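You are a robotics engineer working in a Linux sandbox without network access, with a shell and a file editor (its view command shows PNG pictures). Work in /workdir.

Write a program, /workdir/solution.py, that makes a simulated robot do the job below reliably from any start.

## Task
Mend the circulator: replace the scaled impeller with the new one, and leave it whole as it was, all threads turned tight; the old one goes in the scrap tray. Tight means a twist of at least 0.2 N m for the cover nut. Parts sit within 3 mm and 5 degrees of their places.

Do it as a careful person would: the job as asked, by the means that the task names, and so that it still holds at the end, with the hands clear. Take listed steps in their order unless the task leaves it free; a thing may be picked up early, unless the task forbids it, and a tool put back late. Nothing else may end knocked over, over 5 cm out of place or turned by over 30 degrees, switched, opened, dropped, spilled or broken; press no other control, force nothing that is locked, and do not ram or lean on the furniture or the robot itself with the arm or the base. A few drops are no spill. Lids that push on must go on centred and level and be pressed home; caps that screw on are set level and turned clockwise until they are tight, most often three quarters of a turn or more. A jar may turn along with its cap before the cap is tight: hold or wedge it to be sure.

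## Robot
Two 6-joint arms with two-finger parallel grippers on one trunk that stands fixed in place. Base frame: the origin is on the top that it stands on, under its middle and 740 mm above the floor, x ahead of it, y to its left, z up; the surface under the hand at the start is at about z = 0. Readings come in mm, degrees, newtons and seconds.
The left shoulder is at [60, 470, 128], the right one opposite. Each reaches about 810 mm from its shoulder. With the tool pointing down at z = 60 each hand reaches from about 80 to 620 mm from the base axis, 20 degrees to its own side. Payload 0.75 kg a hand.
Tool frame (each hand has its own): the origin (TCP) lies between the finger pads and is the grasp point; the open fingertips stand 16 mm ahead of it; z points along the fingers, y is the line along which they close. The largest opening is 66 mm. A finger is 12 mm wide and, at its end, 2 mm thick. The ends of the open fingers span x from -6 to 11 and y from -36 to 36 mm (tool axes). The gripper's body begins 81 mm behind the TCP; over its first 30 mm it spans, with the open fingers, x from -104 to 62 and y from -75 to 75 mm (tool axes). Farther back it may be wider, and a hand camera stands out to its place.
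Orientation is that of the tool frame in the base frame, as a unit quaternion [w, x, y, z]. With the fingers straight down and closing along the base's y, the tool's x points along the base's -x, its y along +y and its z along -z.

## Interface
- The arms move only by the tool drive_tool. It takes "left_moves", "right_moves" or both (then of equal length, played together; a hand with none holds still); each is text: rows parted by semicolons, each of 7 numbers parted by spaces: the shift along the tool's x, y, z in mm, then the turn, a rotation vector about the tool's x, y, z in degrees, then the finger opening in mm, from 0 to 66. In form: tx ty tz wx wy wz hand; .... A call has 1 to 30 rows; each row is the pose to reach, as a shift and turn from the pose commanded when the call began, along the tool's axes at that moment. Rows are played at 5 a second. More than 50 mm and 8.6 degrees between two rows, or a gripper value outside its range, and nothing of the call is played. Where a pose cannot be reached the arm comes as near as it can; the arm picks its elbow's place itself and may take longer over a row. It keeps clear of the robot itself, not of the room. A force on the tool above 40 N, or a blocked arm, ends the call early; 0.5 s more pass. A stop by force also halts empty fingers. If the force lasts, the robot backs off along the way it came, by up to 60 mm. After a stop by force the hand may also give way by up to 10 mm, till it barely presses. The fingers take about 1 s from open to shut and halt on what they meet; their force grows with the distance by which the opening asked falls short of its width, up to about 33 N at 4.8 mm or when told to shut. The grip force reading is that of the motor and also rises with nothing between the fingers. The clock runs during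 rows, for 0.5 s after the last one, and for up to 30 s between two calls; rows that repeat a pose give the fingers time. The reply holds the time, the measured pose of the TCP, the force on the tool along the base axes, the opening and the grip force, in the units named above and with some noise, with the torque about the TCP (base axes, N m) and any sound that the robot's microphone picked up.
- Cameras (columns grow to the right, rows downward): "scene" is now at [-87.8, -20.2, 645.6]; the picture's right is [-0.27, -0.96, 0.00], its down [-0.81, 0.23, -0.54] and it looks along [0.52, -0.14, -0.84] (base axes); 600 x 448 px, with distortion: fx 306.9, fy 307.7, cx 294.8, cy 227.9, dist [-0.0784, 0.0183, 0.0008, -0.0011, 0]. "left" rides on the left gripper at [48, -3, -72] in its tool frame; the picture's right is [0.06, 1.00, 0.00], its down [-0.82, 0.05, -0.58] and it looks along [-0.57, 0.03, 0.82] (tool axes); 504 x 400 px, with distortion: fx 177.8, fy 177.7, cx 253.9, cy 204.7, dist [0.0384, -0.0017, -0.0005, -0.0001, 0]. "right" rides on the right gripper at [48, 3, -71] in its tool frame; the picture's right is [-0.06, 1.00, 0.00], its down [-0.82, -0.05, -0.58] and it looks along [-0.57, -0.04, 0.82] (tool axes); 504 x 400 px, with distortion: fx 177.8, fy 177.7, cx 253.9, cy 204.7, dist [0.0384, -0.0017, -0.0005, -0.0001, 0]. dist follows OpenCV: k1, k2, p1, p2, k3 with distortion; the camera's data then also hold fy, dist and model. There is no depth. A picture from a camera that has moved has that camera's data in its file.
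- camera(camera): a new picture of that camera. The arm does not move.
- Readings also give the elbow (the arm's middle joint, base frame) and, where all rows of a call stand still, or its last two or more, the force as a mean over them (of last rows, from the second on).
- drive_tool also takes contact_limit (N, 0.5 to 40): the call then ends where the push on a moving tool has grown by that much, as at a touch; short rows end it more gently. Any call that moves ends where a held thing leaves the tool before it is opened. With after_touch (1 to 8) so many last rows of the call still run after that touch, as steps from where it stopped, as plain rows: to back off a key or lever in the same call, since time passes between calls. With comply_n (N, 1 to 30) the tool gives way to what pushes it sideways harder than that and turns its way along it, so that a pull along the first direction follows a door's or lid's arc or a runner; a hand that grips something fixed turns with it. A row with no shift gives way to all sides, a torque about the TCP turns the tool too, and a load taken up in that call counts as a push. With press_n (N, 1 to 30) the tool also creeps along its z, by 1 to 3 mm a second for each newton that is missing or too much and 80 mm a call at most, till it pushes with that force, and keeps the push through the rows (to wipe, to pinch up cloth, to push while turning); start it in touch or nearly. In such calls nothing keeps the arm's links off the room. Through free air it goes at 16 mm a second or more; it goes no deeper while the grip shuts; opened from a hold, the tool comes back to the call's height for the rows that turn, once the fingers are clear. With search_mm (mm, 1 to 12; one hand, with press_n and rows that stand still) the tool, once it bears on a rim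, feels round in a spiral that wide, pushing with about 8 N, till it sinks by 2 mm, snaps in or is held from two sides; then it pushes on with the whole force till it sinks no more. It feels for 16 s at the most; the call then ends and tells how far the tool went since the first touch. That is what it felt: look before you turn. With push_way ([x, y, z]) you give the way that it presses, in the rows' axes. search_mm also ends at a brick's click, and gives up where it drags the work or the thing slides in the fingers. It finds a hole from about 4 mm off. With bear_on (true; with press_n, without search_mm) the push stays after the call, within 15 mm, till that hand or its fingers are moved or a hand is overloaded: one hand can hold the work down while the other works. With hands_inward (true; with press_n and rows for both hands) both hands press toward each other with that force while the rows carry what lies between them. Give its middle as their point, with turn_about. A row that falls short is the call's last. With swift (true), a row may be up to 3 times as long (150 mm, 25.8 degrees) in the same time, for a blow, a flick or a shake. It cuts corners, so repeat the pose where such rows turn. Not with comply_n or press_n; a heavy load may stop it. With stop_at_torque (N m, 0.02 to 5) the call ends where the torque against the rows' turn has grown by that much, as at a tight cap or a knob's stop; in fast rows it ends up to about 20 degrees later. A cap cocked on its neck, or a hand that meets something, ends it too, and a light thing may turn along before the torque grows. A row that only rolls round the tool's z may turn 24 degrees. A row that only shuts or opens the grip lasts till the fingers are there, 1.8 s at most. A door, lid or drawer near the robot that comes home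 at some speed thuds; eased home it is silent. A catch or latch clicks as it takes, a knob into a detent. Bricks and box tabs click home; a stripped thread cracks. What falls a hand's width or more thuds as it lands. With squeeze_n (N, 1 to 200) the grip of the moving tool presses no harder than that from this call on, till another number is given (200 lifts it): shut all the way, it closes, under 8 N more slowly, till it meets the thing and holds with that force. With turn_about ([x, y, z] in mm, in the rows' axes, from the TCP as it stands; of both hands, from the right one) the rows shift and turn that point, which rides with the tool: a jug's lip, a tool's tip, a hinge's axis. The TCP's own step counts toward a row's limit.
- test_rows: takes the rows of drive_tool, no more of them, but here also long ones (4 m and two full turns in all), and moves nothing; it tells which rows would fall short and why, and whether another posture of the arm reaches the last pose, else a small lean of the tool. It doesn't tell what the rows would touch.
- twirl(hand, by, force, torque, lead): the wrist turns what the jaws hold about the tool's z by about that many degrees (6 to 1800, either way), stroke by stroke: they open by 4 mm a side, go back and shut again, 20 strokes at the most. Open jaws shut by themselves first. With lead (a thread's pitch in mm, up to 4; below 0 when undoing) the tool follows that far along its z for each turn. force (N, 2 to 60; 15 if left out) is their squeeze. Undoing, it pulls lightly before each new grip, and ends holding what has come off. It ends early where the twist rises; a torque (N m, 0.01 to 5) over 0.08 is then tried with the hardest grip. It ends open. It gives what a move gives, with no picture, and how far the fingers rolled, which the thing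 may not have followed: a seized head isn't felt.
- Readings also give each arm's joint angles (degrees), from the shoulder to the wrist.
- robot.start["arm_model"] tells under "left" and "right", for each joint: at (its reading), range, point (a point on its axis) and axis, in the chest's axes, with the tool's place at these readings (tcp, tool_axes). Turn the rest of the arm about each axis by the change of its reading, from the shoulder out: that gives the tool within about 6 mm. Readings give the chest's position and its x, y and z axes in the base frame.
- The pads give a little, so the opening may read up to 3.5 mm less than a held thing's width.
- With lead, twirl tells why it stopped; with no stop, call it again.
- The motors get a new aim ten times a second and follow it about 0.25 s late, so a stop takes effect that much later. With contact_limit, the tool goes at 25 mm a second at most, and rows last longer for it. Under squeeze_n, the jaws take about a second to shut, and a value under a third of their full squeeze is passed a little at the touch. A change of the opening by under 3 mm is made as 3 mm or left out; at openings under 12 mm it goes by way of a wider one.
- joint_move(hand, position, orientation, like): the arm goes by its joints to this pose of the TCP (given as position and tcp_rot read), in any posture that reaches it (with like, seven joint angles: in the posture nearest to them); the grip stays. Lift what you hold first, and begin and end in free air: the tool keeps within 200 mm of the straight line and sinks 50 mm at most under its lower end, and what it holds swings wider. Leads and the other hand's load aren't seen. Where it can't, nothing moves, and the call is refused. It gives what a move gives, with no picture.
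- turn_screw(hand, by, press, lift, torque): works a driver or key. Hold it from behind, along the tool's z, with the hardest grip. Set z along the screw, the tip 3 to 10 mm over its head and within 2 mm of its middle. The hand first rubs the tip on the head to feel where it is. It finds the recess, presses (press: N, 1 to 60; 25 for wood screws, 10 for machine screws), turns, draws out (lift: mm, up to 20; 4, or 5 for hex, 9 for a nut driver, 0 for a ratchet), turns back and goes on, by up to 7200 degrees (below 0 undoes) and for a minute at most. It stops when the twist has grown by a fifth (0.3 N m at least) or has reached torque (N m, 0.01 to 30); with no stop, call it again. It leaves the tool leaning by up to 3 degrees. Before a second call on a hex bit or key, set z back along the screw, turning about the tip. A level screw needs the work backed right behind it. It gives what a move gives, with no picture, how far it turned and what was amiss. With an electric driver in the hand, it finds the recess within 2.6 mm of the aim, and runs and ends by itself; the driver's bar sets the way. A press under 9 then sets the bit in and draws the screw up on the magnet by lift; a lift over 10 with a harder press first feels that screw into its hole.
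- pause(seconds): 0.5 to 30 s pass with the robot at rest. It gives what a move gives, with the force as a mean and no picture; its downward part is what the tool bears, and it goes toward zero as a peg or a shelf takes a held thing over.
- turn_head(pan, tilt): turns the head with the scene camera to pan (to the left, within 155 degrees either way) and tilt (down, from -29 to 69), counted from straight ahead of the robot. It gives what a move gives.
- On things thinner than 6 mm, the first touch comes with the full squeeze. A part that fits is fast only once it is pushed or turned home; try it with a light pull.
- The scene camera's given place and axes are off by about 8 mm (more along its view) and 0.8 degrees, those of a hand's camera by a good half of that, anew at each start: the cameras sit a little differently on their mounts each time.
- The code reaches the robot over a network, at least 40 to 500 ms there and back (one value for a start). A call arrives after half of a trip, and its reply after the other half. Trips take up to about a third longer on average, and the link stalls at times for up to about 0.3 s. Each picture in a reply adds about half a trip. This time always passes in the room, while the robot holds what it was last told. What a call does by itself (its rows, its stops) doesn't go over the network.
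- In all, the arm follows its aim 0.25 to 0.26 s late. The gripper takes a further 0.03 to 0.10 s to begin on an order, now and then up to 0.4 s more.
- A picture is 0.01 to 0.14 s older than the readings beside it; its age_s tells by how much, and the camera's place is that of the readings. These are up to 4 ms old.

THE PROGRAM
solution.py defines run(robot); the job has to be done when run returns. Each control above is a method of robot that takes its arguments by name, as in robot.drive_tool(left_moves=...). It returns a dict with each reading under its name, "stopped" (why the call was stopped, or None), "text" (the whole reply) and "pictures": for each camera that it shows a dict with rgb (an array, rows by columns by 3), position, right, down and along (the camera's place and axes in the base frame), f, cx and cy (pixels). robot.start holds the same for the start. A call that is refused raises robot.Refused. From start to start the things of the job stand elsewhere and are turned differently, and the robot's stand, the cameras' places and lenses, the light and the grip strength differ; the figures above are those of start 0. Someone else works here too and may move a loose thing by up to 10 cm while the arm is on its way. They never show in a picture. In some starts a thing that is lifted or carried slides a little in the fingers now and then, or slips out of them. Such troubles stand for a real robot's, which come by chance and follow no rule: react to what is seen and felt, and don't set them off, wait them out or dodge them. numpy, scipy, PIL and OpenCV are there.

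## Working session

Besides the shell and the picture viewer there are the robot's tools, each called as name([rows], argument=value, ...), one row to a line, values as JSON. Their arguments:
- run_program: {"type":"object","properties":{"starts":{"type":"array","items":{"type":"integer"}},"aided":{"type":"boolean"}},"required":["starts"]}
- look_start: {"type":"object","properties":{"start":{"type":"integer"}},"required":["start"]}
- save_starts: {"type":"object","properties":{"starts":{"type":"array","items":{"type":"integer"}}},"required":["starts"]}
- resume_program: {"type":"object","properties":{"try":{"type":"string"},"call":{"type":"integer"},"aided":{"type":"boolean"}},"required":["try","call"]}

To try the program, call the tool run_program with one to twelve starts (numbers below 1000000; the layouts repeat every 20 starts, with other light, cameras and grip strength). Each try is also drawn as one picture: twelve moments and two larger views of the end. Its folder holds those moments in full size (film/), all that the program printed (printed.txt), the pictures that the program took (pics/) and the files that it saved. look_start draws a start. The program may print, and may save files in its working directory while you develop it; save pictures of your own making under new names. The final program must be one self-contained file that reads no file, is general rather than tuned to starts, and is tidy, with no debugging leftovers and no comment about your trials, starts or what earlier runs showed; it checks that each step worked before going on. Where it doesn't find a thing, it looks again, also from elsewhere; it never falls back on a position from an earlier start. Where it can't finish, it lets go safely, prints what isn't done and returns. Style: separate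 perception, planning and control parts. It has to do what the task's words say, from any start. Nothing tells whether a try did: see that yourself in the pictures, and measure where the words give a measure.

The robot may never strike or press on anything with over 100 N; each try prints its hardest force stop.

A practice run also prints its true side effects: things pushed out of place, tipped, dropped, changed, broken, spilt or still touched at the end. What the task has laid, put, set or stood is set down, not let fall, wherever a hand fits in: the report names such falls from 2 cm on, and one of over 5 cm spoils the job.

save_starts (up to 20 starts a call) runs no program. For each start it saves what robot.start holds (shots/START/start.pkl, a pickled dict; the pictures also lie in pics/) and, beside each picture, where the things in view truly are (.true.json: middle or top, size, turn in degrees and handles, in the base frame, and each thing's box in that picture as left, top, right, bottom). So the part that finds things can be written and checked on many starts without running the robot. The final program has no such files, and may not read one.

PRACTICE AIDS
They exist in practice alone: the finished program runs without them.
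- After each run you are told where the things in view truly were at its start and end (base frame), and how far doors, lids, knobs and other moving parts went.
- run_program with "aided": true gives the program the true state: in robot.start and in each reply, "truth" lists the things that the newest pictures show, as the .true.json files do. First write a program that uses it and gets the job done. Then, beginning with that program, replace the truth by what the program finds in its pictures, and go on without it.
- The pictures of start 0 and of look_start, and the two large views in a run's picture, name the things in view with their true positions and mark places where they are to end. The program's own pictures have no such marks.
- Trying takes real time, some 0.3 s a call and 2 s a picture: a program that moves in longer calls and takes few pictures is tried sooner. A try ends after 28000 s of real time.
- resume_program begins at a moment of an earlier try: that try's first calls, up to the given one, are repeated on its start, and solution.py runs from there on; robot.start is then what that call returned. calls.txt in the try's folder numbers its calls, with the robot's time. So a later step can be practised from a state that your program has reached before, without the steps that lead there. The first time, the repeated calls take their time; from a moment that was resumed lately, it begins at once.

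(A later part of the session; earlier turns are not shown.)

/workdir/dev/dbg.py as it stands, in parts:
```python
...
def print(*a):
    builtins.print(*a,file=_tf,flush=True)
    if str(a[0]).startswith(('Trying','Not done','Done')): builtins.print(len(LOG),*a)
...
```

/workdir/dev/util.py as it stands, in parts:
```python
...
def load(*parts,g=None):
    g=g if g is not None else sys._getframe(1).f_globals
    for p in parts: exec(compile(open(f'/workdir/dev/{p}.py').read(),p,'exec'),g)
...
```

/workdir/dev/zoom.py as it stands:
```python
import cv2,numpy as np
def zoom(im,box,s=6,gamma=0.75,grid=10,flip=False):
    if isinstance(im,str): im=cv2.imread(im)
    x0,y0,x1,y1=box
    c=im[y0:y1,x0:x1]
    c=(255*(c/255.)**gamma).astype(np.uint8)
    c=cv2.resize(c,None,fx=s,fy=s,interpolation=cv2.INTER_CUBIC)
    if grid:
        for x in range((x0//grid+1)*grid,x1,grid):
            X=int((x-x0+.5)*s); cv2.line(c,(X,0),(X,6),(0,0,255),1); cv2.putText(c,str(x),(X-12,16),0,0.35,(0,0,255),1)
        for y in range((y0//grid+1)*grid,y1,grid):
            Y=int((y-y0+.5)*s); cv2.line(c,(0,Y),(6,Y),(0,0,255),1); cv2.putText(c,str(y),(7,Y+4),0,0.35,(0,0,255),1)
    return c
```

View /workdir/runs/011_start3/film.png

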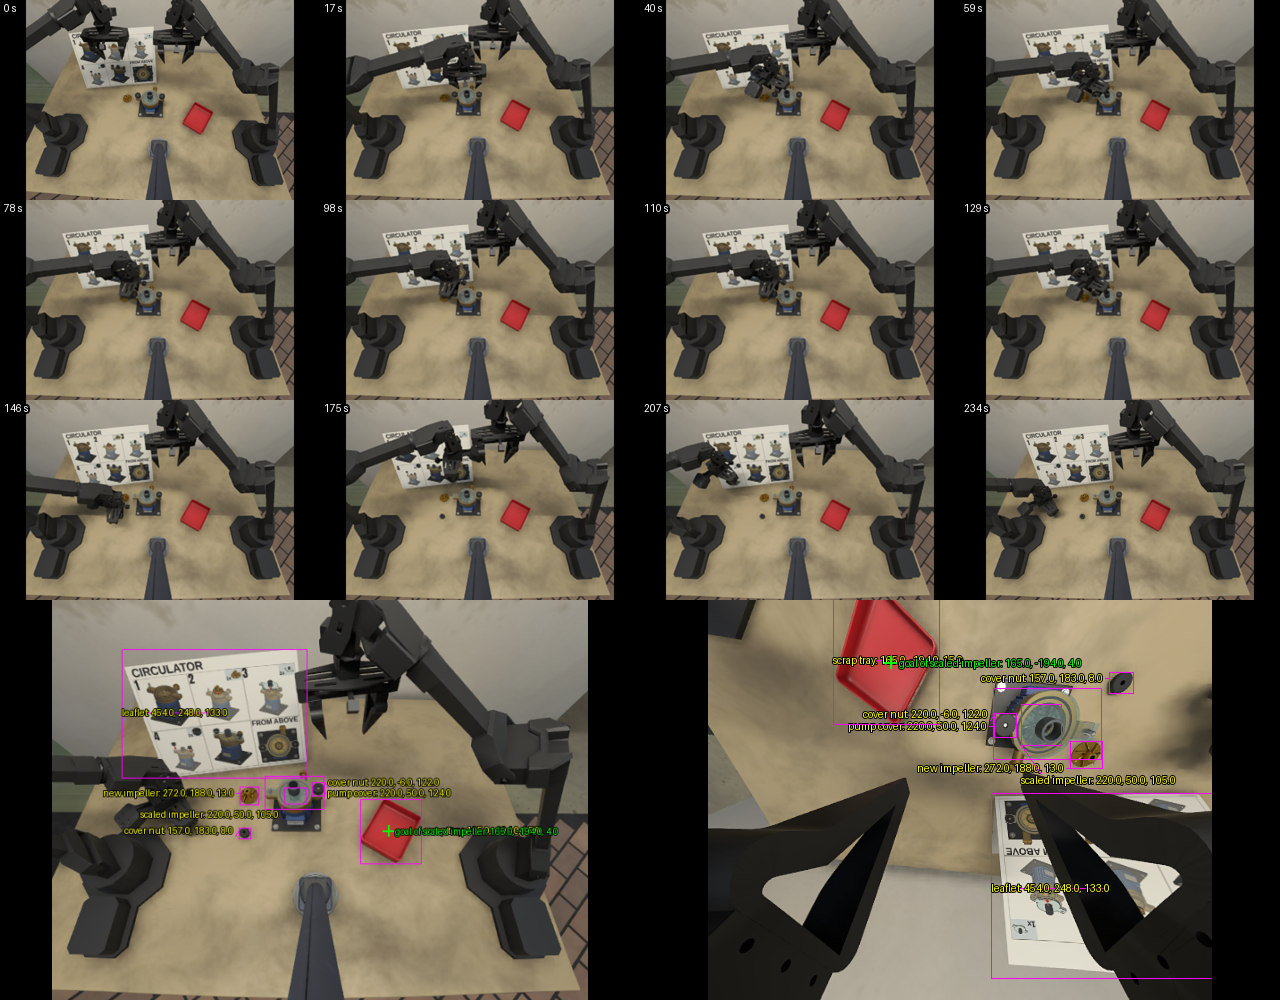

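```bash
cd /workdir/dev; python3 - <<'E'
from util import *
L=pickle.load(open('/workdir/runs/011_start7/log.pkl','rb'))
last=None
for i,(n,k,r) in enumerate(L):
    t=r.get('truth')
    if t:
        t=t['things'] if isinstance(t,dict) else t
        c=[(x['centre'],x['yaw'],x.get('tilt')) for x in t if x['name']=='pump cover' and 'centre' in x]
        if c and c!=last: print(i,c); last=c
print(L[353][1]); print(L[353][2]['text'][:1500])
for n in range(20):
    st=pickle.load(open(f'/workdir/shots/{n}/start.pkl','rb')); print(n,st['left_position'],st['right_position'])
E
grep -v "^stroke\|^twist" ../runs/011_start4/trace.txt | tail -n +22| cut -c1-200
```

```text
0 [([120.0, 0.0, 124.0], -90.0, 0)]
230 [([120.0, 1.0, 124.0], -90.0, 0)]
231 [([120.0, 0.0, 128.0], -90.0, 0)]
232 [([119.0, 0.0, 134.0], -90.0, 0)]
233 [([121.0, 1.0, 140.0], -90.0, 0)]
234 [([120.0, 0.0, 147.0], -90.0, 0)]
235 [([120.0, 0.0, 154.0], -90.0, 0)]
237 [([127.0, 217.0, 39.0], -56.0, 1)]
239 [([125.0, 216.0, 33.0], -55.0, 1)]
240 [([126.0, 215.0, 28.0], -55.0, 1)]
241 [([125.0, 215.0, 25.0], -55.0, 1)]
242 [([125.0, 214.0, 20.0], -55.0, 0)]
243 [([124.0, 214.0, 18.0], -55.0, 0)]
350 [([124.0, 213.0, 18.0], -55.0, 0)]
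351 [([124.0, 213.0, 27.0], -55.0, 0)]
352 [([125.0, 213.0, 33.0], -54.0, 1)]
353 [([145.0, 90.0, 137.0], -108.0, 8)]
354 [([143.0, 91.0, 148.0], -106.0, 8)]
355 [([140.0, 89.0, 157.0], -106.0, 8)]
356 [([143.0, 90.0, 169.0], -106.0, 9)]
357 [([143.0, 89.0, 176.0], -105.0, 8)]
358 [([111.0, 10.0, 164.0], -118.0, 5)]
359 [([111.0, 10.0, 165.0], -118.0, 5)]
360 [([118.0, 0.0, 161.0], -120.0, 7)]
361 [([118.0, 2.0, 161.0], -120.0, 8)]
363 [([119.0, 2.0, 153.0], -119.0, 7)]
364 [([119.0, 3.0, 150.0], -119.0, 7)]
365 [([118.0, 0.0, 154.0], -120.0, 7)]
366 [([118.0, 1.0, 155.0], -120.0, 7)]
367 [([118.0, 1.0, 154.0], -119.0, 8)]
368 [([118.0, 1.0, 151.0], -119.0, 8)]
369 [([117.0, 1.0, 146.0], -120.0, 7)]
370 [([119.0, 1.0, 143.0], -119.0, 7)]
371 [([118.0, 1.0, 141.0], -119.0, 8)]
372 [([117.0, 2.0, 138.0], -119.0, 7)]
373 [([118.0, 1.0, 136.0], -119.0, 7)]
374 [([118.0, 1.0, 132.0], -119.0, 7)]
375 [([118.0, 1.0, 129.0], -119.0, 7)]
376 [([119.0, 1.0, 127.0], -119.0, 4)]
377 [([119.0, 1.0, 126.0], -119.0, 3)]
378 [([120.0, 0.0, 125.0], -119.0, 1)]
379 [([120.0, 0.0, 124.0], -118.0, 0)]
380 [([120.0, 0.0, 124.0], -119.0, 0)]
{'left_moves': '-1.50 -1.10 0.84 -2.50 0.12 1.36 0.00; -0.84 -17.28 -8.84 -2.49 0.18 4.11 0.00; -0.18 -33.46 -18.53 -2.49 0.24 6.87 0.00; 0.49 -48.94 -28.69 -2.48 0.30 9.51 0.00; 1.40 -52.02 -47.28 -2.48 0.31 10.00 0.00; 2.30 -55.09 -65.87 -2.48 0.32 10.50 0.00; 3.20 -58.17 -84.46 -2.48 0.33 11.00 0.00; 4.10 -64.82 -102.04 -2.48 0.36 12.11 0.00; 4.64 -78.44 -109.77 -2.47 0.41 14.43 0.00; 4.87 -97.31 -109.58 -2.46 0.48 17.66 0.00; 5.11 -116.17 -109.39 -2.45 0.55 20.90 0.00; 5.35 -135.03 -109.20 -2.44 0.62 24.13 0.00; 5.58 -153.90 -109.01 -2.43 0.69 27.36 0.00; 5.82 -172.76 -108.82 -2.41 0.76 30.60 0.00; 6.24 -190.87 -112.78 -2.40 0.82 33.70 0.00; 6.90 -207.05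 -122.46 -2.38 0.88 36.45 0.00; 6.90 -207.05 -122.46 -2.38 0.88 36.45 0.00'}
time: 517.2
left_position: [152.4, 95.7, 148.2]
left_tcp_rot: [-0.02, 0.205, 0.977, 0.061]
left_wrist_force: [4.4, -11.3, 0.0]
left_moment: [-0.03, 0.0, 0.16]
left_width: 26.0
left_grip_force: 33.0
left_joint angles: [76.6, 11.5, 0.0, 90.8, -0.9, 85.0, 53.0]
left_elbow: [87.0, 355.1, 410.0]
right_position: [249.5, -462.9, 326.7]
right_tcp_rot: [-0.008, -0.008, 1.0, -0.028]
right_wrist_force: [0.3, 0.1, 0.1]
right_moment: [0.04, -0.06, 0.03]
right_width: 33.0
right_grip_force: 0.0
right_joint angles: [5.4, -27.9, 0.0, 97.4, -3.4, 111.7, 3.2]
right_elbow: [-27.1, -478.0, 421.0]
left joints allow a turn about the tool's z of: [220.0, -120.0]
chest position: [0.1, -0.3, 128.0]
chest axes: [[1.0, 0.0, 0.0], [0.0, 1.0, 0.0], [0.0, 0.0, 1.0]]
head pan, tilt: [-0.1, 61.9]
stops so far: 1, the hardest at 40 N
stopped in row 14 (left hand): the force on the tool passed its limit at 40 N (the readings are from after the stop); the commanded pose is now the measured one
0 [293.9, 198.3, 290.8] [274.8, -85.7, 289.1]
1 [306.6, 176.4, 290.1] [270.9, -99.9, 290.1]
2 [396.1, 469.1, 284.2] [308.5, -372.5, 291.6]
3 [294.9, 195.9, 290.9] [284.9, -45.5, 289.2]
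4 [318.4, 154.8, 290.0] [281.6, -60.3, 288.9]
5 [396.4, 469.0, 283.3] [278.8, -217.9, 291.4]
6 [396.3, 471.6, 283.7] [332.7, -292.9, 291.4]
7 [299.9, 469.5, 323.8] [249.0, -336.9, 348.3]
8 [264.9, 116.0, 290.1] [273.3, -91.7, 289.7]
9 [317.0, 158.5, 290.0] [266.1, -111.5, 289.8]
10 [300.1, 469.0, 324.0] [284.5, -307.7, 320.6]
11 [318.5, 154.3, 290.0] [302.6, -182.6, 290.8]
12 [271.9, 97.8, 289.6] [311.2, -167.6, 290.0]
13 [300.5, 471.3, 324.3] [300.3, -469.5, 324.2]
14 [306.4, 328.3, 290.9] [300.2, -470.2, 324.1]
15 [294.8, 196.0, 290.6] [300.5, -469.1, 323.8]
16 [396.4, 468.8, 284.3] [378.4, -443.7, 291.4]
17 [273.6, 93.2, 289.2] [272.6, -94.4, 289.9]
18 [300.0, 469.7, 323.9] [304.9, -427.5, 319.4]
19 [304.8, 181.2, 290.2] [281.5, -59.9, 289.0]
   64  spot . new impeller[ 112. -162.    0.] 0.8 -> [ 112. -162.    0.]@-0 
[65 t121]  set_down left [265. 255.] 0 table
   65   travel left [265. 255.] 45 58.7 -> None at [266.  251.8  47.8] 58 w24.7 F[0.1, -2.3, 4.6]
      fit_held 66 0.75 n62 d[-0.  -0.1  0.6] [0. 0. 0.] hold [ 1.4 -0.1 20.2] [ 0.1  0.2 -0. ]
   75   slide [265.6 256.2   6.2]@59 -> False at [266.9 255.2  21.2] 59 w24.7 F[1.7, -2.9, 2.9]
   79   slide [266.7 255.5  47.1]@59 10 10 -> True at [267.3 256.   46.7] 59 w42.9 F[-0.5, 0.6, -5.6]
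      fit_standing 80 0.83 n108 d[-0.4 -0.2  0.7] [-0.1  0.2 -0. ]
[81 t139] stage cover nut[268.  44. 114.] table
[81 t139]  unscrew left cover nut[268.  44. 114.]
   80   sweep_for left cover nut[268.  44. 114.] -> (-208.9,81.1) at [267.3 256.   46.7] 59 w42.9 F[-0.5, 0.6, -5.6]
   83   travel left [268.  44.] 160.0 -208.9 -> None at [271.4  43.6 165.5] -208 w42.9 F[0.5, -1.9, 3.9]
      fit_pump 84 0.82 n297 d[ 0.6  0.3 -0.4] [ 0.4  0.2 -0.1]
   89   slide [268.5  43.6 135. ]@151 8 -> True at [268.8  42.5 135.7] -209 w42.9 F[1.1, -2.0, 4.4]
   134   slide [267.7  42.8 148.7]@80 4 -> True at [267.5  42.5 148.4] 80 w24.2 F[-2.4, 3.6, -4.7]
   135   slide [267.5  42.5 156.7]@80 6 10 -> True at [267.8  42.  155.9] 80 w24.2 F[-1.2, 3.2, -5.0]
   136  spot . None 0.8 -> [328. -57.   0.]@90 
   136  spot . cover nut[266. 253.   2.] 0.8 -> [262. 252.   0.]@-0 
   136  spot . new impeller[ 112. -162.    0.] 0.8 -> [ 112. -162.    0.]@-0 
[137 t245]  set_down left [190. -30.] 0 table
  ! 137 248.5 ['left hand out of reach, approached as far as the arm can: row 7 (row 7: the arm would meet the other arm; short by 4.0 mm and 7.0 degrees)']
   137   travel left [190. -30.] 45 -95.4 -> None at [249.7  25.7 170.1] 36 w24.2 F[-4.3, 11.0, -3.9]
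      fit_held 138 0.85 n71 d[-0.1 -0.1  0.9] [0. 0. 0.] hold [-0.8 -0.1 21.8] [ 0.1  0.3 -0. ]
  ! 139 249.6 ['left hand out of reach, approached as far as the arm can: row 1 (row 1: the arm would meet the other arm; short by 5.0 mm and 8.0 degrees)']
  ! 142 259.0 ["left hand out of reach, approached as far as the arm can: row 12 (row 12: the arm would meet the robot's body; short by 8.0 mm and 0.0 degrees)"]
  ! 143 259.8 ["left hand out of reach, approached as far as the arm can: row 1 (row 1: the arm would meet the robot's body; short by 9.0 mm and 0.0 degrees)"]
  ! 144 260.6 ["left hand out of reach, approached as far as the arm can: row 1 (row 1: the arm would meet the robot's body; short by 9.0 mm and 0.0 degrees)"]
  ! 145 261.4 ["left hand out of reach, approached as far as the arm can: row 1 (row 1: the arm would meet the robot's body; short by 10.0 mm and 0.0 degrees)"]
  ! 146 262.2 ["left hand out of reach, approached as far as the arm can: row 1 (row 1: the arm would meet the robot's body; short by 8.0 mm and 0.0 degrees)"]
  ! 147 263.0 ["left hand out of reach, approached as far as the arm can: row 1 (row 1: the arm would meet the robot's body; short by 9.0 mm and 0.0 degrees)"]
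  ! 148 263.9 ["left hand out of reach, approached as far as the arm can: row 1 (row 1: the arm would meet the robot's body; short by 10.0 mm and 0.0 degrees)"]
  ! 149 264.6 ["left hand out of reach, approached as far as the arm can: row 1 (row 1: the arm would meet the robot's body; short by 10.0 mm and 0.0 degrees)"]
  ! 150 265.4 ["left hand out of reach, approached as far as the arm can: row 1 (row 1: the arm would meet the robot's body; short by 10.0 mm and 0.0 degrees)"]
  ! 151 266.3 ["left hand out of reach, approached as far as the arm can: row 1 (row 1: the arm would meet the robot's body; short by 10.0 mm and 0.0 degrees)"]
  ! 152 267.1 ["left hand out of reach, approached as far as the arm can: row 1 (row 1: the arm would meet the robot's body; short by 10.0 mm and 0.0 degrees)"]
  ! 153 267.9 ["left hand out of reach, approached as far as the arm can: row 1 (row 1: the arm would meet the robot's body; short by 10.0 mm and 0.0 degrees)"]
  ! 154 268.7 ["left hand out of reach, approached as far as the arm can: row 1 (row 1: the arm would meet the robot's body; short by 9.0 mm and 0.0 degrees)"]
  ! 155 269.5 ["left hand out of reach, approached as far as the arm can: row 1 (row 1: the arm would meet the robot's body; short by 10.0 mm and 0.0 degrees)"]
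  ! 156 270.3 ["left hand out of reach, approached as far as the arm can: row 1 (row 1: the arm would meet the robot's body; short by 9.0 mm and 0.0 degrees)"]
  ! 157 271.1 ["left hand out of reach, approached as far as the arm can: row 1 (row 1: the arm would meet the robot's body; short by 10.0 mm and 0.0 degrees)"]
  ! 158 271.9 ["left hand out of reach, approached as far as the arm can: row 1 (row 1: the arm would meet the robot's body; short by 10.0 mm and 0.0 degrees)"]
  ! 159 272.7 ["left hand out of reach, approached as far as the arm can: row 1 (row 1: the arm would meet the robot's body; short by 9.0 mm and 0.0 degrees)"]
  ! 160 273.6 ["left hand out of reach, approached as far as the arm can: row 1 (row 1: the arm would meet the robot's body; short by 9.0 mm and 0.0 degrees)"]
  ! 161 274.4 ["left hand out of reach, approached as far as the arm can: row 1 (row 1: the arm would meet the robot's body; short by 11.0 mm and 0.0 degrees)"]
  ! 162 275.2 ["left hand out of reach, approached as far as the arm can: row 1 (row 1: the arm would meet the robot's body; short by 10.0 mm and 0.0 degrees)"]
  ! 163 276.0 ["left hand out of reach, approached as far as the arm can: row 1 (row 1: the arm would meet the robot's body; short by 10.0 mm and 0.0 degrees)"]
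  ! 164 276.8 ["left hand out of reach, approached as far as the arm can: row 1 (row 1: the arm would meet the robot's body; short by 9.0 mm and 0.0 degrees)"]
  ! 165 277.6 ["left hand out of reach, approached as far as the arm can: row 1 (row 1: the arm would meet the robot's body; short by 10.0 mm and 0.0 degrees)"]
  ! 166 278.4 ["left hand out of reach, approached as far as the arm can: row 1 (row 1: the arm would meet the robot's body; short by 10.0 mm and 0.0 degrees)"]
  ! 167 279.3 ["left hand out of reach, approached as far as the arm can: row 1 (row 1: the arm would meet the robot's body; short by 10.0 mm and 0.0 degrees)"]
  ! 168 280.1 ["left hand out of reach, approached as far as the arm can: row 1 (row 1: the arm would meet the robot's body; short by 9.0 mm and 0.0 degrees)"]
  ! 169 280.9 ["left hand out of reach, approached as far as the arm can: row 1 (row 1: the arm would meet the robot's body; short by 8.0 mm and 0.0 degrees)"]
  ! 170 281.7 ["left hand out of reach, approached as far as the arm can: row 1 (row 1: the arm would meet the robot's body; short by 9.0 mm and 0.0 degrees)"]
  ! 171 282.5 ["left hand out of reach, approached as far as the arm can: row 1 (row 1: the arm would meet the robot's body; short by 9.0 mm and 0.0 degrees)"]
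  ! 172 283.4 ["left hand out of reach, approached as far as the arm can: row 1 (row 1: the arm would meet the robot's body; short by 10.0 mm and 0.0 degrees)"]
  ! 173 284.2 ["left hand out of reach, approached as far as the arm can: row 1 (row 1: the arm would meet the robot's body; short by 8.0 mm and 0.0 degrees)"]
  ! 174 285.0 ["left hand out of reach, approached as far as the arm can: row 1 (row 1: the arm would meet the robot's body; short by 10.0 mm and 0.0 degrees)"]
  ! 175 285.8 ["left hand out of reach, approached as far as the arm can: row 1 (row 1: the arm would meet the robot's body; short by 10.0 mm and 0.0 degrees)"]
  ! 176 286.6 ["left hand out of reach, approached as far as the arm can: row 1 (row 1: the arm would meet the robot's body; short by 9.0 mm and 0.0 degrees)"]
  ! 177 287.4 ["left hand out of reach, approached as far as the arm can: row 1 (row 1: the arm would meet the robot's body; short by 10.0 mm and 0.0 degrees)"]
  ! 178 288.2 ["left hand out of reach, approached as far as the arm can: row 1 (row 1: the arm would meet the robot's body; short by 10.0 mm and 0.0 degrees)"]
  ! 180 298.3 ['left hand out of reach, approached as far as the arm can: row 14 (row 14: joint 5 at its end (1 is at the shoulder); short by 11.0 mm and 0.0 degrees)']
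  ! 181 299.1 ['left hand out of reach, approached as far as the arm can: row 1 (row 1: joint 5 at its end (1 is at the shoulder); short by 5.0 mm and 0.0 degrees)']
  ! 182 299.9 ['left hand out of reach, approached as far as the arm can: row 1 (row 1: joint 5 at its end (1 is at the shoulder); short by 7.0 mm and 0.0 degrees)']
  ! 183 300.7 ['left hand out of reach, approached as far as the arm can: row 1 (row 1: joint 5 at its end (1 is at the shoulder); short by 6.0 mm and 0.0 degrees)']
  ! 184 301.7 ['left hand out of reach, approached as far as the arm can: row 2 (row 2: joint 5 at its end (1 is at the shoulder); short by 12.0 mm and 0.0 degrees)']
  ! 185 302.5 ['left hand out of reach, approached as far as the arm can: row 1 (row 1: joint 5 at its end (1 is at the shoulder); short by 6.0 mm and 0.0 degrees)']
  ! 186 303.5 ['left hand out of reach, approached as far as the arm can: row 2 (row 2: joint 5 at its end (1 is at the shoulder); short by 11.0 mm and 0.0 degrees)']
  ! 187 304.3 ['left hand out of reach, approached as far as the arm can: row 1 (row 1: joint 5 at its end (1 is at the shoulder); short by 6.0 mm and 0.0 degrees)']
  ! 188 305.3 ['left hand out of reach, approached as far as the arm can: row 2 (row 2: joint 5 at its end (1 is at the shoulder); short by 11.0 mm and 0.0 degrees)']
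  ! 189 306.3 ['left hand out of reach, approached as far as the arm can: row 2 (row 2: joint 5 at its end (1 is at the shoulder); short by 10.0 mm and 0.0 degrees)']
  ! 190 307.4 ['left hand out of reach, approached as far as the arm can: row 2 (row 2: joint 5 at its end (1 is at the shoulder); short by 12.0 mm and 0.0 degrees)']
  ! 191 308.4 ['left hand out of reach, approached as far as the arm can: row 2 (row 2: joint 5 at its end (1 is at the shoulder); short by 10.0 mm and 0.0 degrees)']
  ! 192 309.5 ['left hand out of reach, approached as far as the arm can: row 2 (row 2: joint 5 at its end (1 is at the shoulder); short by 11.0 mm and 0.0 degrees)']
  ! 193 310.7 ['left hand out of reach, approached as far as the arm can: row 3 (row 3: joint 5 at its end (1 is at the shoulder); short by 12.0 mm and 0.0 degrees)']
  ! 194 311.9 ['left hand out of reach, approached as far as the arm can: row 2 (row 2: joint 5 at its end (1 is at the shoulder); short by 8.0 mm and 0.0 degrees)']
  ! 195 312.9 ['left hand out of reach, approached as far as the arm can: row 2 (row 2: joint 5 at its end (1 is at the shoulder); short by 9.0 mm and 0.0 degrees)']
  ! 196 313.9 ['left hand out of reach, approached as far as the arm can: row 2 (row 2: joint 5 at its end (1 is at the shoulder); short by 11.0 mm and 0.0 degrees)']
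  ! 197 315.1 ['left hand out of reach, approached as far as the arm can: row 3 (row 3: joint 5 at its end (1 is at the shoulder); short by 10.0 mm and 0.0 degrees)']
  ! 198 316.1 ['left hand out of reach, approached as far as the arm can: row 2 (row 2: joint 5 at its end (1 is at the shoulder); short by 10.0 mm and 0.0 degrees)']
  ! 199 317.3 ['left hand out of reach, approached as far as the arm can: row 3 (row 3: joint 5 at its end (1 is at the shoulder); short by 11.0 mm and 0.0 degrees)']
  ! 200 318.3 ['left hand out of reach, approached as far as the arm can: row 2 (row 2: joint 5 at its end (1 is at the shoulder); short by 10.0 mm and 0.0 degrees)']
  ! 201 319.3 ['left hand out of reach, approached as far as the arm can: row 2 (row 2: joint 5 at its end (1 is at the shoulder); short by 11.0 mm and 0.0 degrees)']
  ! 202 320.3 ['left hand out of reach, approached as far as the arm can: row 2 (row 2: joint 5 at its end (1 is at the shoulder); short by 9.0 mm and 0.0 degrees)']
  ! 203 321.4 ['left hand out of reach, approached as far as the arm can: row 2 (row 2: joint 5 at its end (1 is at the shoulder); short by 11.0 mm and 0.0 degrees)']
  ! 204 322.4 ['left hand out of reach, approached as far as the arm can: row 2 (row 2: joint 5 at its end (1 is at the shoulder); short by 10.0 mm and 0.0 degrees)']
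  ! 205 323.4 ['left hand out of reach, approached as far as the arm can: row 2 (row 2: joint 5 at its end (1 is at the shoulder); short by 10.0 mm and 0.0 degrees)']
  ! 206 324.4 ['left hand out of reach, approached as far as the arm can: row 2 (row 2: joint 5 at its end (1 is at the shoulder); short by 10.0 mm and 0.0 degrees)']
  ! 207 325.4 ['left hand out of reach, approached as far as the arm can: row 2 (row 2: joint 5 at its end (1 is at the shoulder); short by 10.0 mm and 0.0 degrees)']
   207   slide [190.2 -29.1   7.8]@-95 -> False at [342.9 579.9 444.1] -96 w24.2 F[-7.2, -5.4, -13.3]
  TROUBLE 208  set_down left [190. -30.] 0 table something lies where the cover nut was to be set down
Trying again: something lies where the cover nut was to be set down.
[208 t325] recover 
   207  slide [342.9 579.9 444.1]@-96 10 10 -> True at [342.9 579.9 444.1] -96 w24.2 F[-7.2, -5.4, -13.3]
[208 t325] stage cover nut[268.  44. 120.] table
   208  spot . None 0.8 -> [328. -57.   0.]@90 
   208  spot . cover nut[262. 252.   0.] 0.8 -> [262. 252.   0.]@-0 
   208  spot . new impeller[ 112. -162.    0.] 0.8 -> [ 112. -162.    0.]@-0 
[209 t325]  set_down left [340. 495.] 0 table
  ! 209 327.3 ['left hand out of reach, approached as far as the arm can: row 1 (row 1: joint 5 at its end (1 is at the shoulder); short by 17.0 mm and 2.0 degrees)']
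  ! 210 328.2 ['left hand out of reach, approached as far as the arm can: row 1 (row 1: joint 5 at its end (1 is at the shoulder); short by 19.0 mm and 2.0 degrees)']
   211   travel left [340. 495.] 45 0.1 -> None at [352.2 557.6 288.5] -59 w24.2 F[6.1, 3.0, 5.5]
      fit_held 212 0.83 n70 d[ 0.1 -0.   0.2] [-0.  -0.1  0. ] hold [-0.9 -0.1 21.6] [ 0.1  0.2 -0. ]
   253   slide [339.  495.2   7.6]@0 -> False at [224.6 439.4  77.6] 1 w24.2 F[7.5, -0.4, 1.4]
  TROUBLE 254  set_down left [340. 495.] 0 table something lies where the cover nut was to be set down
Trying again: something lies where the cover nut was to be set down.
[254 t420] recover 
   254  slide [224.6 439.4 117.6]@1 10 10 -> True at [191.6 460.9 185.5] -1 w24.2 F[0.6, -3.2, -4.6]
[255 t424] stage cover nut[268.  44. 120.] table
   255  spot . None 0.8 -> [328. -57.   0.]@90 
   255  spot . cover nut[262. 252.   0.] 0.8 -> [262. 252.   0.]@-0 
   255  spot . new impeller[ 112. -162.    0.] 0.8 -> [ 112. -162.    0.]@-0 
[256 t424]  set_down left [295. 465.] 0 table
  TROUBLE 256   travel left [295. 465.] 45 -1.2 no free way for the arm
Trying again: no free way for the arm.
[256 t424] recover 
   256  slide [191.6 460.9 225.5]@-1 10 10 -> True at [225.8 396.2 418.5] -8 w24.2 F[-0.8, 3.1, -7.4]
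[257 t430] stage cover nut[268.  44. 120.] table
   257  spot . None 0.8 -> [328. -57.   0.]@90 
   257  spot . cover nut[262. 252.   0.] 0.8 -> [262. 252.   0.]@-0 
   257  spot . new impeller[ 112. -162.    0.] 0.8 -> [ 112. -162.    0.]@-0 
[258 t430]  set_down left [265. 360.] 0 table
  ! 258 432.9 ['left hand out of reach, approached as far as the arm can: row 5 (row 5: joint 5 at its end (1 is at the shoulder); short by 5.0 mm and 1.0 degrees)']
   259   travel left [265. 360.] 45 1.8 -> None at [256.9 421.2 415.2] -22 w24.2 F[2.8, 3.1, 6.7]
      fit_held 260 0.80 n66 d[-0.6 -0.   0.2] [ 0.  -0.4  0. ] hold [-0.3 -0.1 21.4] [ 0.1 -0.2 -0. ]
  ! 261 437.0 ['left hand out of reach, approached as far as the arm can: row 7 (row 7: joint 5 at its end (1 is at the shoulder); short by 6.0 mm and 5.0 degrees)']
  ! 262 437.8 ['left hand out of reach, approached as far as the arm can: row 1 (row 1: joint 5 at its end (1 is at the shoulder); short by 7.0 mm and 2.0 degrees)']
  ! 263 438.6 ['left hand out of reach, approached as far as the arm can: row 1 (row 1: joint 5 at its end (1 is at the shoulder); short by 9.0 mm and 2.0 degrees)']
  ! 264 439.4 ['left hand out of reach, approached as far as the arm can: row 1 (row 1: joint 5 at its end (1 is at the shoulder); short by 8.0 mm and 2.0 degrees)']
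  ! 265 440.4 ['left hand out of reach, approached as far as the arm can: row 1 (row 1: joint 5 at its end (1 is at the shoulder); short by 7.0 mm and 2.0 degrees)']
  ! 266 441.1 ['left hand out of reach, approached as far as the arm can: row 1 (row 1: joint 5 at its end (1 is at the shoulder); short by 7.0 mm and 1.0 degrees)']
  ! 267 441.9 ['left hand out of reach, approached as far as the arm can: row 1 (row 1: joint 5 at its end (1 is at the shoulder); short by 6.0 mm and 1.0 degrees)']
  ! 268 442.8 ['left hand out of reach, approached as far as the arm can: row 1 (row 1: joint 5 at its end (1 is at the shoulder); short by 6.0 mm and 1.0 degrees)']
  ! 269 443.6 ['left hand out of reach, approached as far as the arm can: row 1 (row 1: joint 5 at its end (1 is at the shoulder); short by 6.0 mm and 1.0 degrees)']
  ! 270 444.4 ['left hand out of reach, approached as far as the arm can: row 1 (row 1: joint 5 at its end (1 is at the shoulder); short by 5.0 mm and 1.0 degrees)']
  ! 271 445.2 ['left hand out of reach, approached as far as the arm can: row 1 (row 1: joint 5 at its end (1 is at the shoulder); short by 5.0 mm and 1.0 degrees)']
  ! 272 446.0 ['left hand out of reach, approached as far as the arm can: row 1 (row 1: joint 5 at its end (1 is at the shoulder); short by 10.0 mm and 2.0 degrees)']
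  ! 273 446.8 ['left hand out of reach, approached as far as the arm can: row 1 (row 1: joint 5 at its end (1 is at the shoulder); short by 10.0 mm and 2.0 degrees)']
  ! 274 447.6 ['left hand out of reach, approached as far as the arm can: row 1 (row 1: joint 5 at its end (1 is at the shoulder); short by 9.0 mm and 2.0 degrees)']
  ! 275 448.6 ['left hand out of reach, approached as far as the arm can: row 1 (row 1: joint 5 at its end (1 is at the shoulder); short by 7.0 mm and 2.0 degrees)']
  ! 276 449.6 ['left hand out of reach, approached as far as the arm can: row 1 (row 1: joint 5 at its end (1 is at the shoulder); short by 6.0 mm and 2.0 degrees)']
  ! 277 450.6 ['left hand out of reach, approached as far as the arm can: row 1 (row 1: joint 5 at its end (1 is at the shoulder); short by 8.0 mm and 2.0 degrees)']
  ! 278 451.4 ['left hand out of reach, approached as far as the arm can: row 1 (row 1: joint 5 at its end (1 is at the shoulder); short by 6.0 mm and 2.0 degrees)']
  ! 279 452.2 ['left hand out of reach, approached as far as the arm can: row 1 (row 1: joint 5 at its end (1 is at the shoulder); short by 6.0 mm and 2.0 degrees)']
  ! 280 453.1 ['left hand out of reach, approached as far as the arm can: row 1 (row 1: joint 5 at its end (1 is at the shoulder); short by 7.0 mm and 2.0 degrees)']
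  ! 281 453.9 ['left hand out of reach, approached as far as the arm can: row 1 (row 1: joint 5 at its end (1 is at the shoulder); short by 4.0 mm and 1.0 degrees)']
  ! 282 454.7 ['left hand out of reach, approached as far as the arm can: row 1 (row 1: joint 5 at its end (1 is at the shoulder); short by 6.0 mm and 1.0 degrees)']
  ! 296 476.1 ['stopped in row 8 (left hand): the force on the tool passed its limit at 58 N (the readings are from after the stop); the commanded pose is now the measured one']
  TROUBLE 297   slide [264.8 360.2   7.4]@2 the left arm was stopped: stopped in row 8 (left hand): the force on the tool passed its limit at 58 N (the readings are from after the stop); the commanded
Trying again: the left arm was stopped: stopped in row 8 (left hand): the force on the tool passed its limit at 58 N (the readings are from after the stop); the commanded pose is now the measured one.
[297 t476] recover 
  ! 297 478.4 ['stopped in row 8 (left hand): the force on the tool passed its limit at 52 N (the readings are from after the stop); the commanded pose is now the measured one']
  TROUBLE 298  slide [343.7 354.6  58.7]@2 10 10 the left arm was stopped: stopped in row 8 (left hand): the force on the tool passed its limit at 52 N (the readings are from after the stop); the comm
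Not done: the left arm was stopped: stopped in row 8 (left hand): the force on the tool passed its limit at 52 N (the readings are from after the stop); the commanded pose is now the measured one.
```

View /workdir/runs/011_start7/film.png

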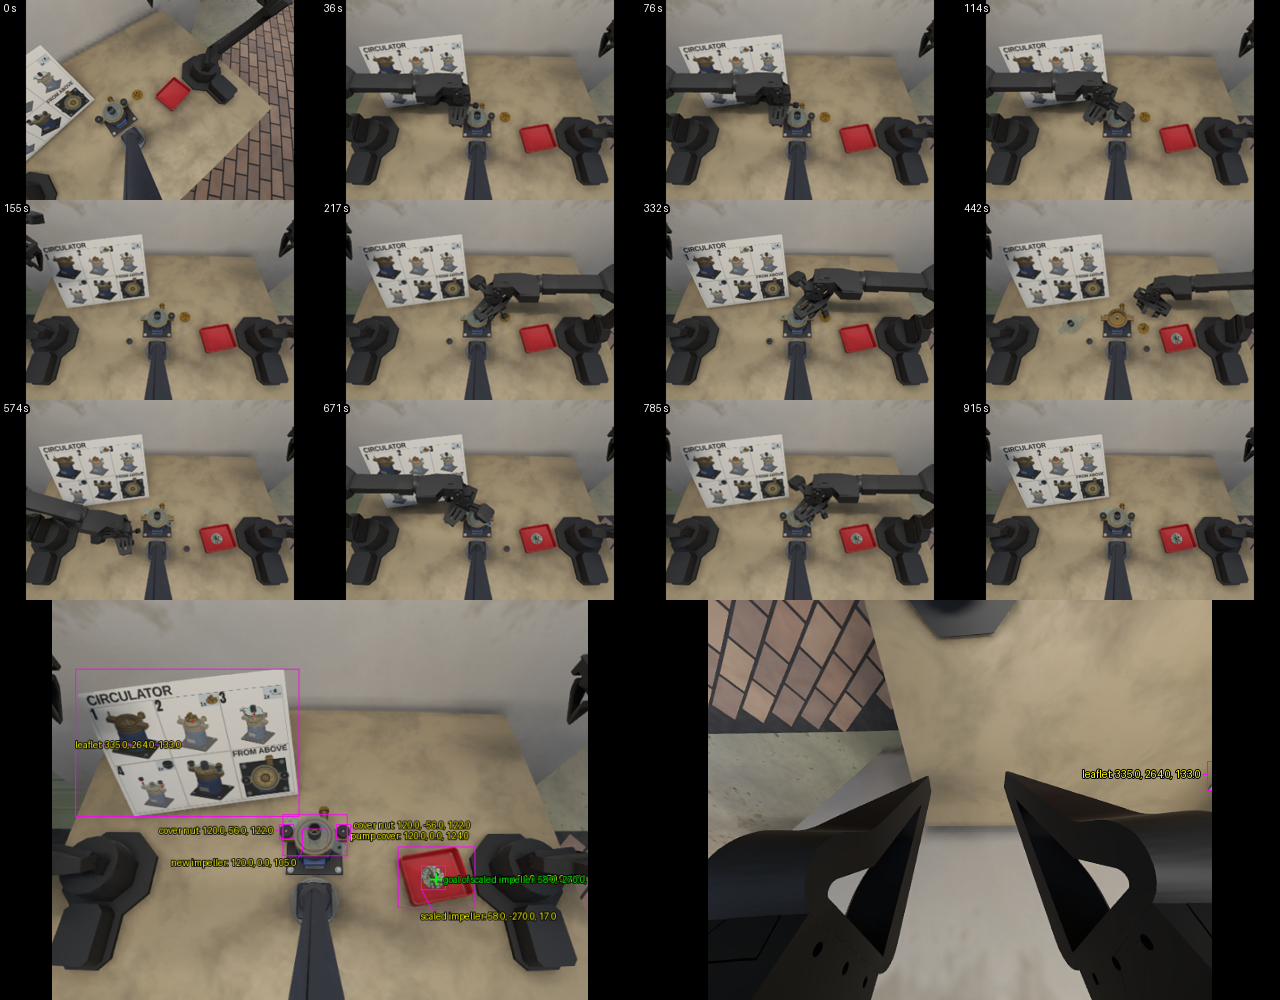

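```bash
cd /workdir; for s in 1 7 8 9; do echo == $s; grep -B4 -A9 "TROUBLE.*not seen standing" runs/011_start$s/trace.txt | cut -c1-150 | grep -v "Trying\|recover\|stage"; done; for s in 1 5 12; do echo == $s; grep "^twist\|^stroke.*True" runs/011_start$s/trace.txt | cut -c1-130; done; grep -h "^stroke.*True" runs/011_*/trace.txt | awk '{print $(NF-2)}' | tr '\n' ' '; grep -c "  ! " runs/011_*/trace.txt
```

```text
== 1
   311   travel left [105. 171.] 200.0 -> None at [108.3 171.3 199.1] -1 w43.7 F[1.9, -8.1, 3.0]
   312   spot . cover[ 85. 171.   0.] 0.7 -> [ 94. 159.   0.]@30 
   313   travel left [ 94. 159.] 73 0.6 -> None at [ 97.3 159.5  76.8] 0 w43.7 F[1.3, -1.8, 4.1]
      fit_standing 314 0.11 n31 d[ 6.9 -3.8  1.5] [-0.1  0.   0.1]
  TROUBLE 315  take_from_table left cover[ 85. 171.   0.] the cover is not seen standing under the fingers
   319  slide [ 97.3 159.7 116. ]@0 10 10 -> True at [ 97.  160.  116.6] 0 w59.7 F[-1.6, 1.1, -5.9]
[320 t468]  take_from_table left cover[ 94. 159.   0.]
   321   travel left [114. 159.] 200.0 -> None at [114.1 161.4 194.3] -0 w43.7 F[-0.8, -0.2, -5.5]
   322   spot . cover[ 94. 159.   0.] 0.7 -> [139. 138.   0.]@30 
   323   travel left [139. 138.] 73 -59.4 -> None at [138.  136.1  77. ] -59 w43.7 F[-0.7, 0.2, 3.3]
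      fit_standing 324 0.82 n271 d[-2.5  6.3  0.6] [-1.   0.8 -0.6]
== 7
   286   travel right [ 186. -120.] 200.0 -> None at [ 185.2 -120.5  197.4] 0 w33.0 F[-4.0, -6.8, -3.9]
   287   spot . new impeller[ 166. -120.    0.] 0.7 -> [ 166. -123.    0.]@-0 
   288   travel right [ 166. -123.] 63 -37.0 -> None at [ 169.8 -122.6   65.6] -37 w33.0 F[0.3, 0.4, 3.3]
      fit_standing 289 0.17 n22 d[ -5.3 -16.5   0.6] [ 0. -0. -0.]
  TROUBLE 290  take_from_table right new impeller[ 166. -120.    0.] the new impeller is not seen standing under the fingers
   294  slide [ 169.3 -124.2  103.8]@-37 10 10 -> True at [ 169.2 -124.1  103.1] -37 w49.0 F[1.3, 0.9, -4.9]
[295 t445]  take_from_table right new impeller[ 166. -123.    0.]
   296   travel right [ 186. -123.] 200.0 -> None at [ 185.  -122.6  192.8] 0 w33.0 F[-0.7, 1.1, -4.7]
   297   spot . new impeller[ 166. -123.    0.] 0.7 -> [ 115. -108.    0.]@-0 
   298   travel right [ 115. -108.] 63 -68.6 -> None at [ 119.9 -105.8   66. ] -69 w33.0 F[1.4, 0.6, 2.7]
      fit_standing 299 0.84 n130 d[-0.  -5.1 -0.7] [ 0.5  0.2 -0. ]
== 8
   417   travel right [225. -78.] 200.0 -> None at [225.2 -81.3 197.8] 2 w42.1 F[-4.0, -10.3, -4.5]
   418   spot . cover nut[205. -78.   0.] 0.7 -> [205. -75.   0.]@-0 
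   419   travel right [205. -75.] 53 -5.2 -> None at [209.4 -73.1  57.2] -5 w42.1 F[0.9, 1.3, 4.2]
      fit_standing 420 0.22 n29 d[13.4 -1.5  1. ] [ 0. -0.  0.]
  TROUBLE 421  take_from_table right cover nut[205. -78.   0.] the cover nut is not seen standing under the fingers
   425  slide [208.7 -73.1  96.6]@-5 10 10 -> True at [208.5 -73.   95.7] -5 w58.2 F[-0.6, -1.0, -6.1]
[426 t727]  take_from_table right cover nut[205. -75.   0.]
   427   travel right [225. -75.] 200.0 -> None at [222.7 -76.2 190.4] 2 w42.1 F[-0.8, -0.4, -6.3]
   428   spot . cover nut[205. -75.   0.] 0.7 -> [250. -54.   0.]@-0 
   429   travel right [250. -54.] 53 -99.5 -> None at [249.8 -50.2  56.8] -99 w42.1 F[0.5, 1.4, 3.4]
      fit_standing 430 0.87 n114 d[ 2.9 -0.1  0.8] [ 0.3 -0.1  0. ]
== 9
   288   travel left [164.  -3.] 200.0 -> None at [166.8  -2.5 198.1] 2 w33.2 F[-2.2, 14.5, -4.1]
   289   spot . new impeller[144.  -3.   0.] 0.7 -> [153.   -0.2   0. ]@-0 
   290   travel left [153.  -0.] 63 -13.8 -> None at [159.4  -1.   65.4] -13 w33.2 F[0.3, -0.1, 3.3]
      fit_standing 291 0.13 n21 d[-11.7  14.6  -0.4] [-0.   0.1 -0. ]
  TROUBLE 292  take_from_table left new impeller[144.  -3.   0.] the new impeller is not seen standing under the fingers
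   296  slide [159.   -0.2 102.9]@-13 10 10 -> True at [158.3   0.4 102.1] -14 w49.2 F[0.0, -2.0, -4.8]
[297 t494]  take_from_table left new impeller[153.  -0.   0.]
   298   travel left [173.  -0.] 200.0 -> None at [172.8  -0.4 196.4] -2 w33.2 F[-2.3, 9.0, -4.6]
   299   spot . new impeller[153.  -0.   0.] 0.7 -> [153.   68.8   0. ]@-0 
   300   travel left [153.  69.] 63 -197.0 -> None at [156.4  69.4  57.5] -196 w33.2 F[2.9, -11.2, -3.0]
      fit_standing 301 0.86 n133 d[-4.  -1.6 -0.9] [ 0.4 -0.4 -0. ]
== 1
stroke 177.75840899701944 True [-0.04, 0.1, -0.49] [274.42 154.55 135.19] 32.8 [-42.0, -153.0]
twist 0.16 0.27 89.6 [274.62 155.35 134.09] [-43.0, -153.0]
twist 0.16 0.31 87.2 [274.42 155.55 134.19] [-44.0, -153.0]
twist 0.16 0.36 84.6 [274.42 155.55 134.19] [-46.0, -153.0]
stroke 175.86027326296957 True [0.13, 0.08, -0.45] [273.51  41.42 133.96] 33.4 [-46.0, 12.0]
twist 0.16 0.33 80.2 [273.61  42.32 134.86] [-46.0, 11.0]
twist 0.16 0.36 77.8 [273.61  42.12 134.76] [-46.0, 10.0]
== 5
stroke 170.65731166755504 True [0.14, -0.02, -0.37] [220.51  59.35 133.79] 33.0 [-44.0, 33.0]
twist 0.13 0.26 75.6 [220.31  59.45 133.59] [-45.0, 33.0]
twist 0.13 0.31 73.1 [220.31  59.75 133.59] [-45.0, 33.0]
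twist 0.13 0.21 70.8 [220.31  59.55 133.59] [-45.0, 33.0]
twist 0.13 0.18 68.2 [220.31  59.55 133.59] [-45.0, 33.0]
twist 0.13 0.14 65.7 [220.61  60.15 133.59] [-45.0, 33.0]
twist 0.13 0.14 62.9 [220.31  59.75 133.59] [-45.0, 33.0]
twist 0.13 0.22 60.7 [220.51  59.95 133.59] [-46.0, 33.0]
twist 0.13 0.36 58.4 [220.41  59.65 133.59] [-46.0, 33.0]
stroke 165.95042496947173 True [-0.17, 0.03, -0.31] [221.71 -52.03 134.71] 33.2 [-46.0, -174.0]
twist 0.14 0.23 212.4 [221.91 -52.13 134.91] [-46.0, -174.0]
twist 0.14 0.16 209.7 [222.01 -52.13 134.81] [-46.0, -174.0]
twist 0.14 0.15 207.5 [222.51 -52.03 134.91] [-46.0, -175.0]
twist 0.14 0.18 204.8 [222.91 -52.03 134.71] [-46.0, -175.0]
twist 0.14 0.26 202.3 [222.61 -52.23 134.71] [-46.0, -175.0]
twist 0.14 0.27 200.1 [222.41 -52.23 134.71] [-46.0, -175.0]
twist 0.14 0.3 197.9 [222.41 -52.23 134.71] [-46.0, -176.0]
twist 0.14 0.35 195.1 [222.61 -52.13 134.71] [-46.0, -176.0]
== 12
stroke 164.40909514221983 True [0.0, 0.26, -0.41] [321.41 114.62 136.22] 32.9 [-56.0, -135.0]
twist 0.14 0.17 90.1 [321.71 113.62 135.12] [-56.0, -135.0]
twist 0.14 0.22 87.8 [321.71 113.52 135.12] [-56.0, -135.0]
twist 0.14 0.12 84.8 [321.71 113.72 135.12] [-56.0, -135.0]
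twist 0.14 0.05 82.5 [321.61 113.52 135.12] [-57.0, -135.0]
twist 0.14 0.23 80.2 [321.61 113.52 135.12] [-57.0, -135.0]
twist 0.14 0.25 77.5 [321.61 113.42 135.12] [-57.0, -135.0]
twist 0.14 0.36 75.4 [321.71 113.62 135.12] [-58.0, -135.0]
stroke 190.48292229262796 True [0.1, 0.16, -0.49] [321.22   1.93 135.28] 33.1 [-58.0, -61.0]
twist 0.14 0.19 83.2 [321.32   1.03 133.88] [-58.0, -61.0]
twist 0.14 0.07 80.4 [321.22   0.83 133.88] [-58.0, -61.0]
twist 0.14 0.08 78.0 [321.22   1.13 133.88] [-58.0, -61.0]
twist 0.14 0.2 75.4 [321.22   1.33 133.98] [-58.0, -61.0]
twist 0.14 0.3 73.1 [321.32   1.43 133.98] [-58.0, -62.0]
twist 0.14 0.35 70.6 [321.32   1.53 133.98] [-58.0, -62.0]
twist 0.14 0.33 68.5 [321.32   1.33 133.88] [-58.0, -64.0]
twist 0.14 0.42 65.9 [321.22   1.23 133.88] [-58.0, -65.0]
32.8 33.4 32.9 32.9 32.9 33.1 32.6 33.1 32.7 33.5 33.0 33.2 33.2 33.5 33.0 33.5 32.8 32.9 33.1 32.8 runs/011_start1/trace.txt:0
runs/011_start11/trace.txt:0
runs/011_start12/trace.txt:0
runs/011_start13/trace.txt:0
runs/011_start2/trace.txt:0
runs/011_start3/trace.txt:40
runs/011_start4/trace.txt:95
runs/011_start5/trace.txt:0
runs/011_start6/trace.txt:0
runs/011_start7/trace.txt:1
runs/011_start8/trace.txt:0
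runs/011_start9/trace.txt:0
```

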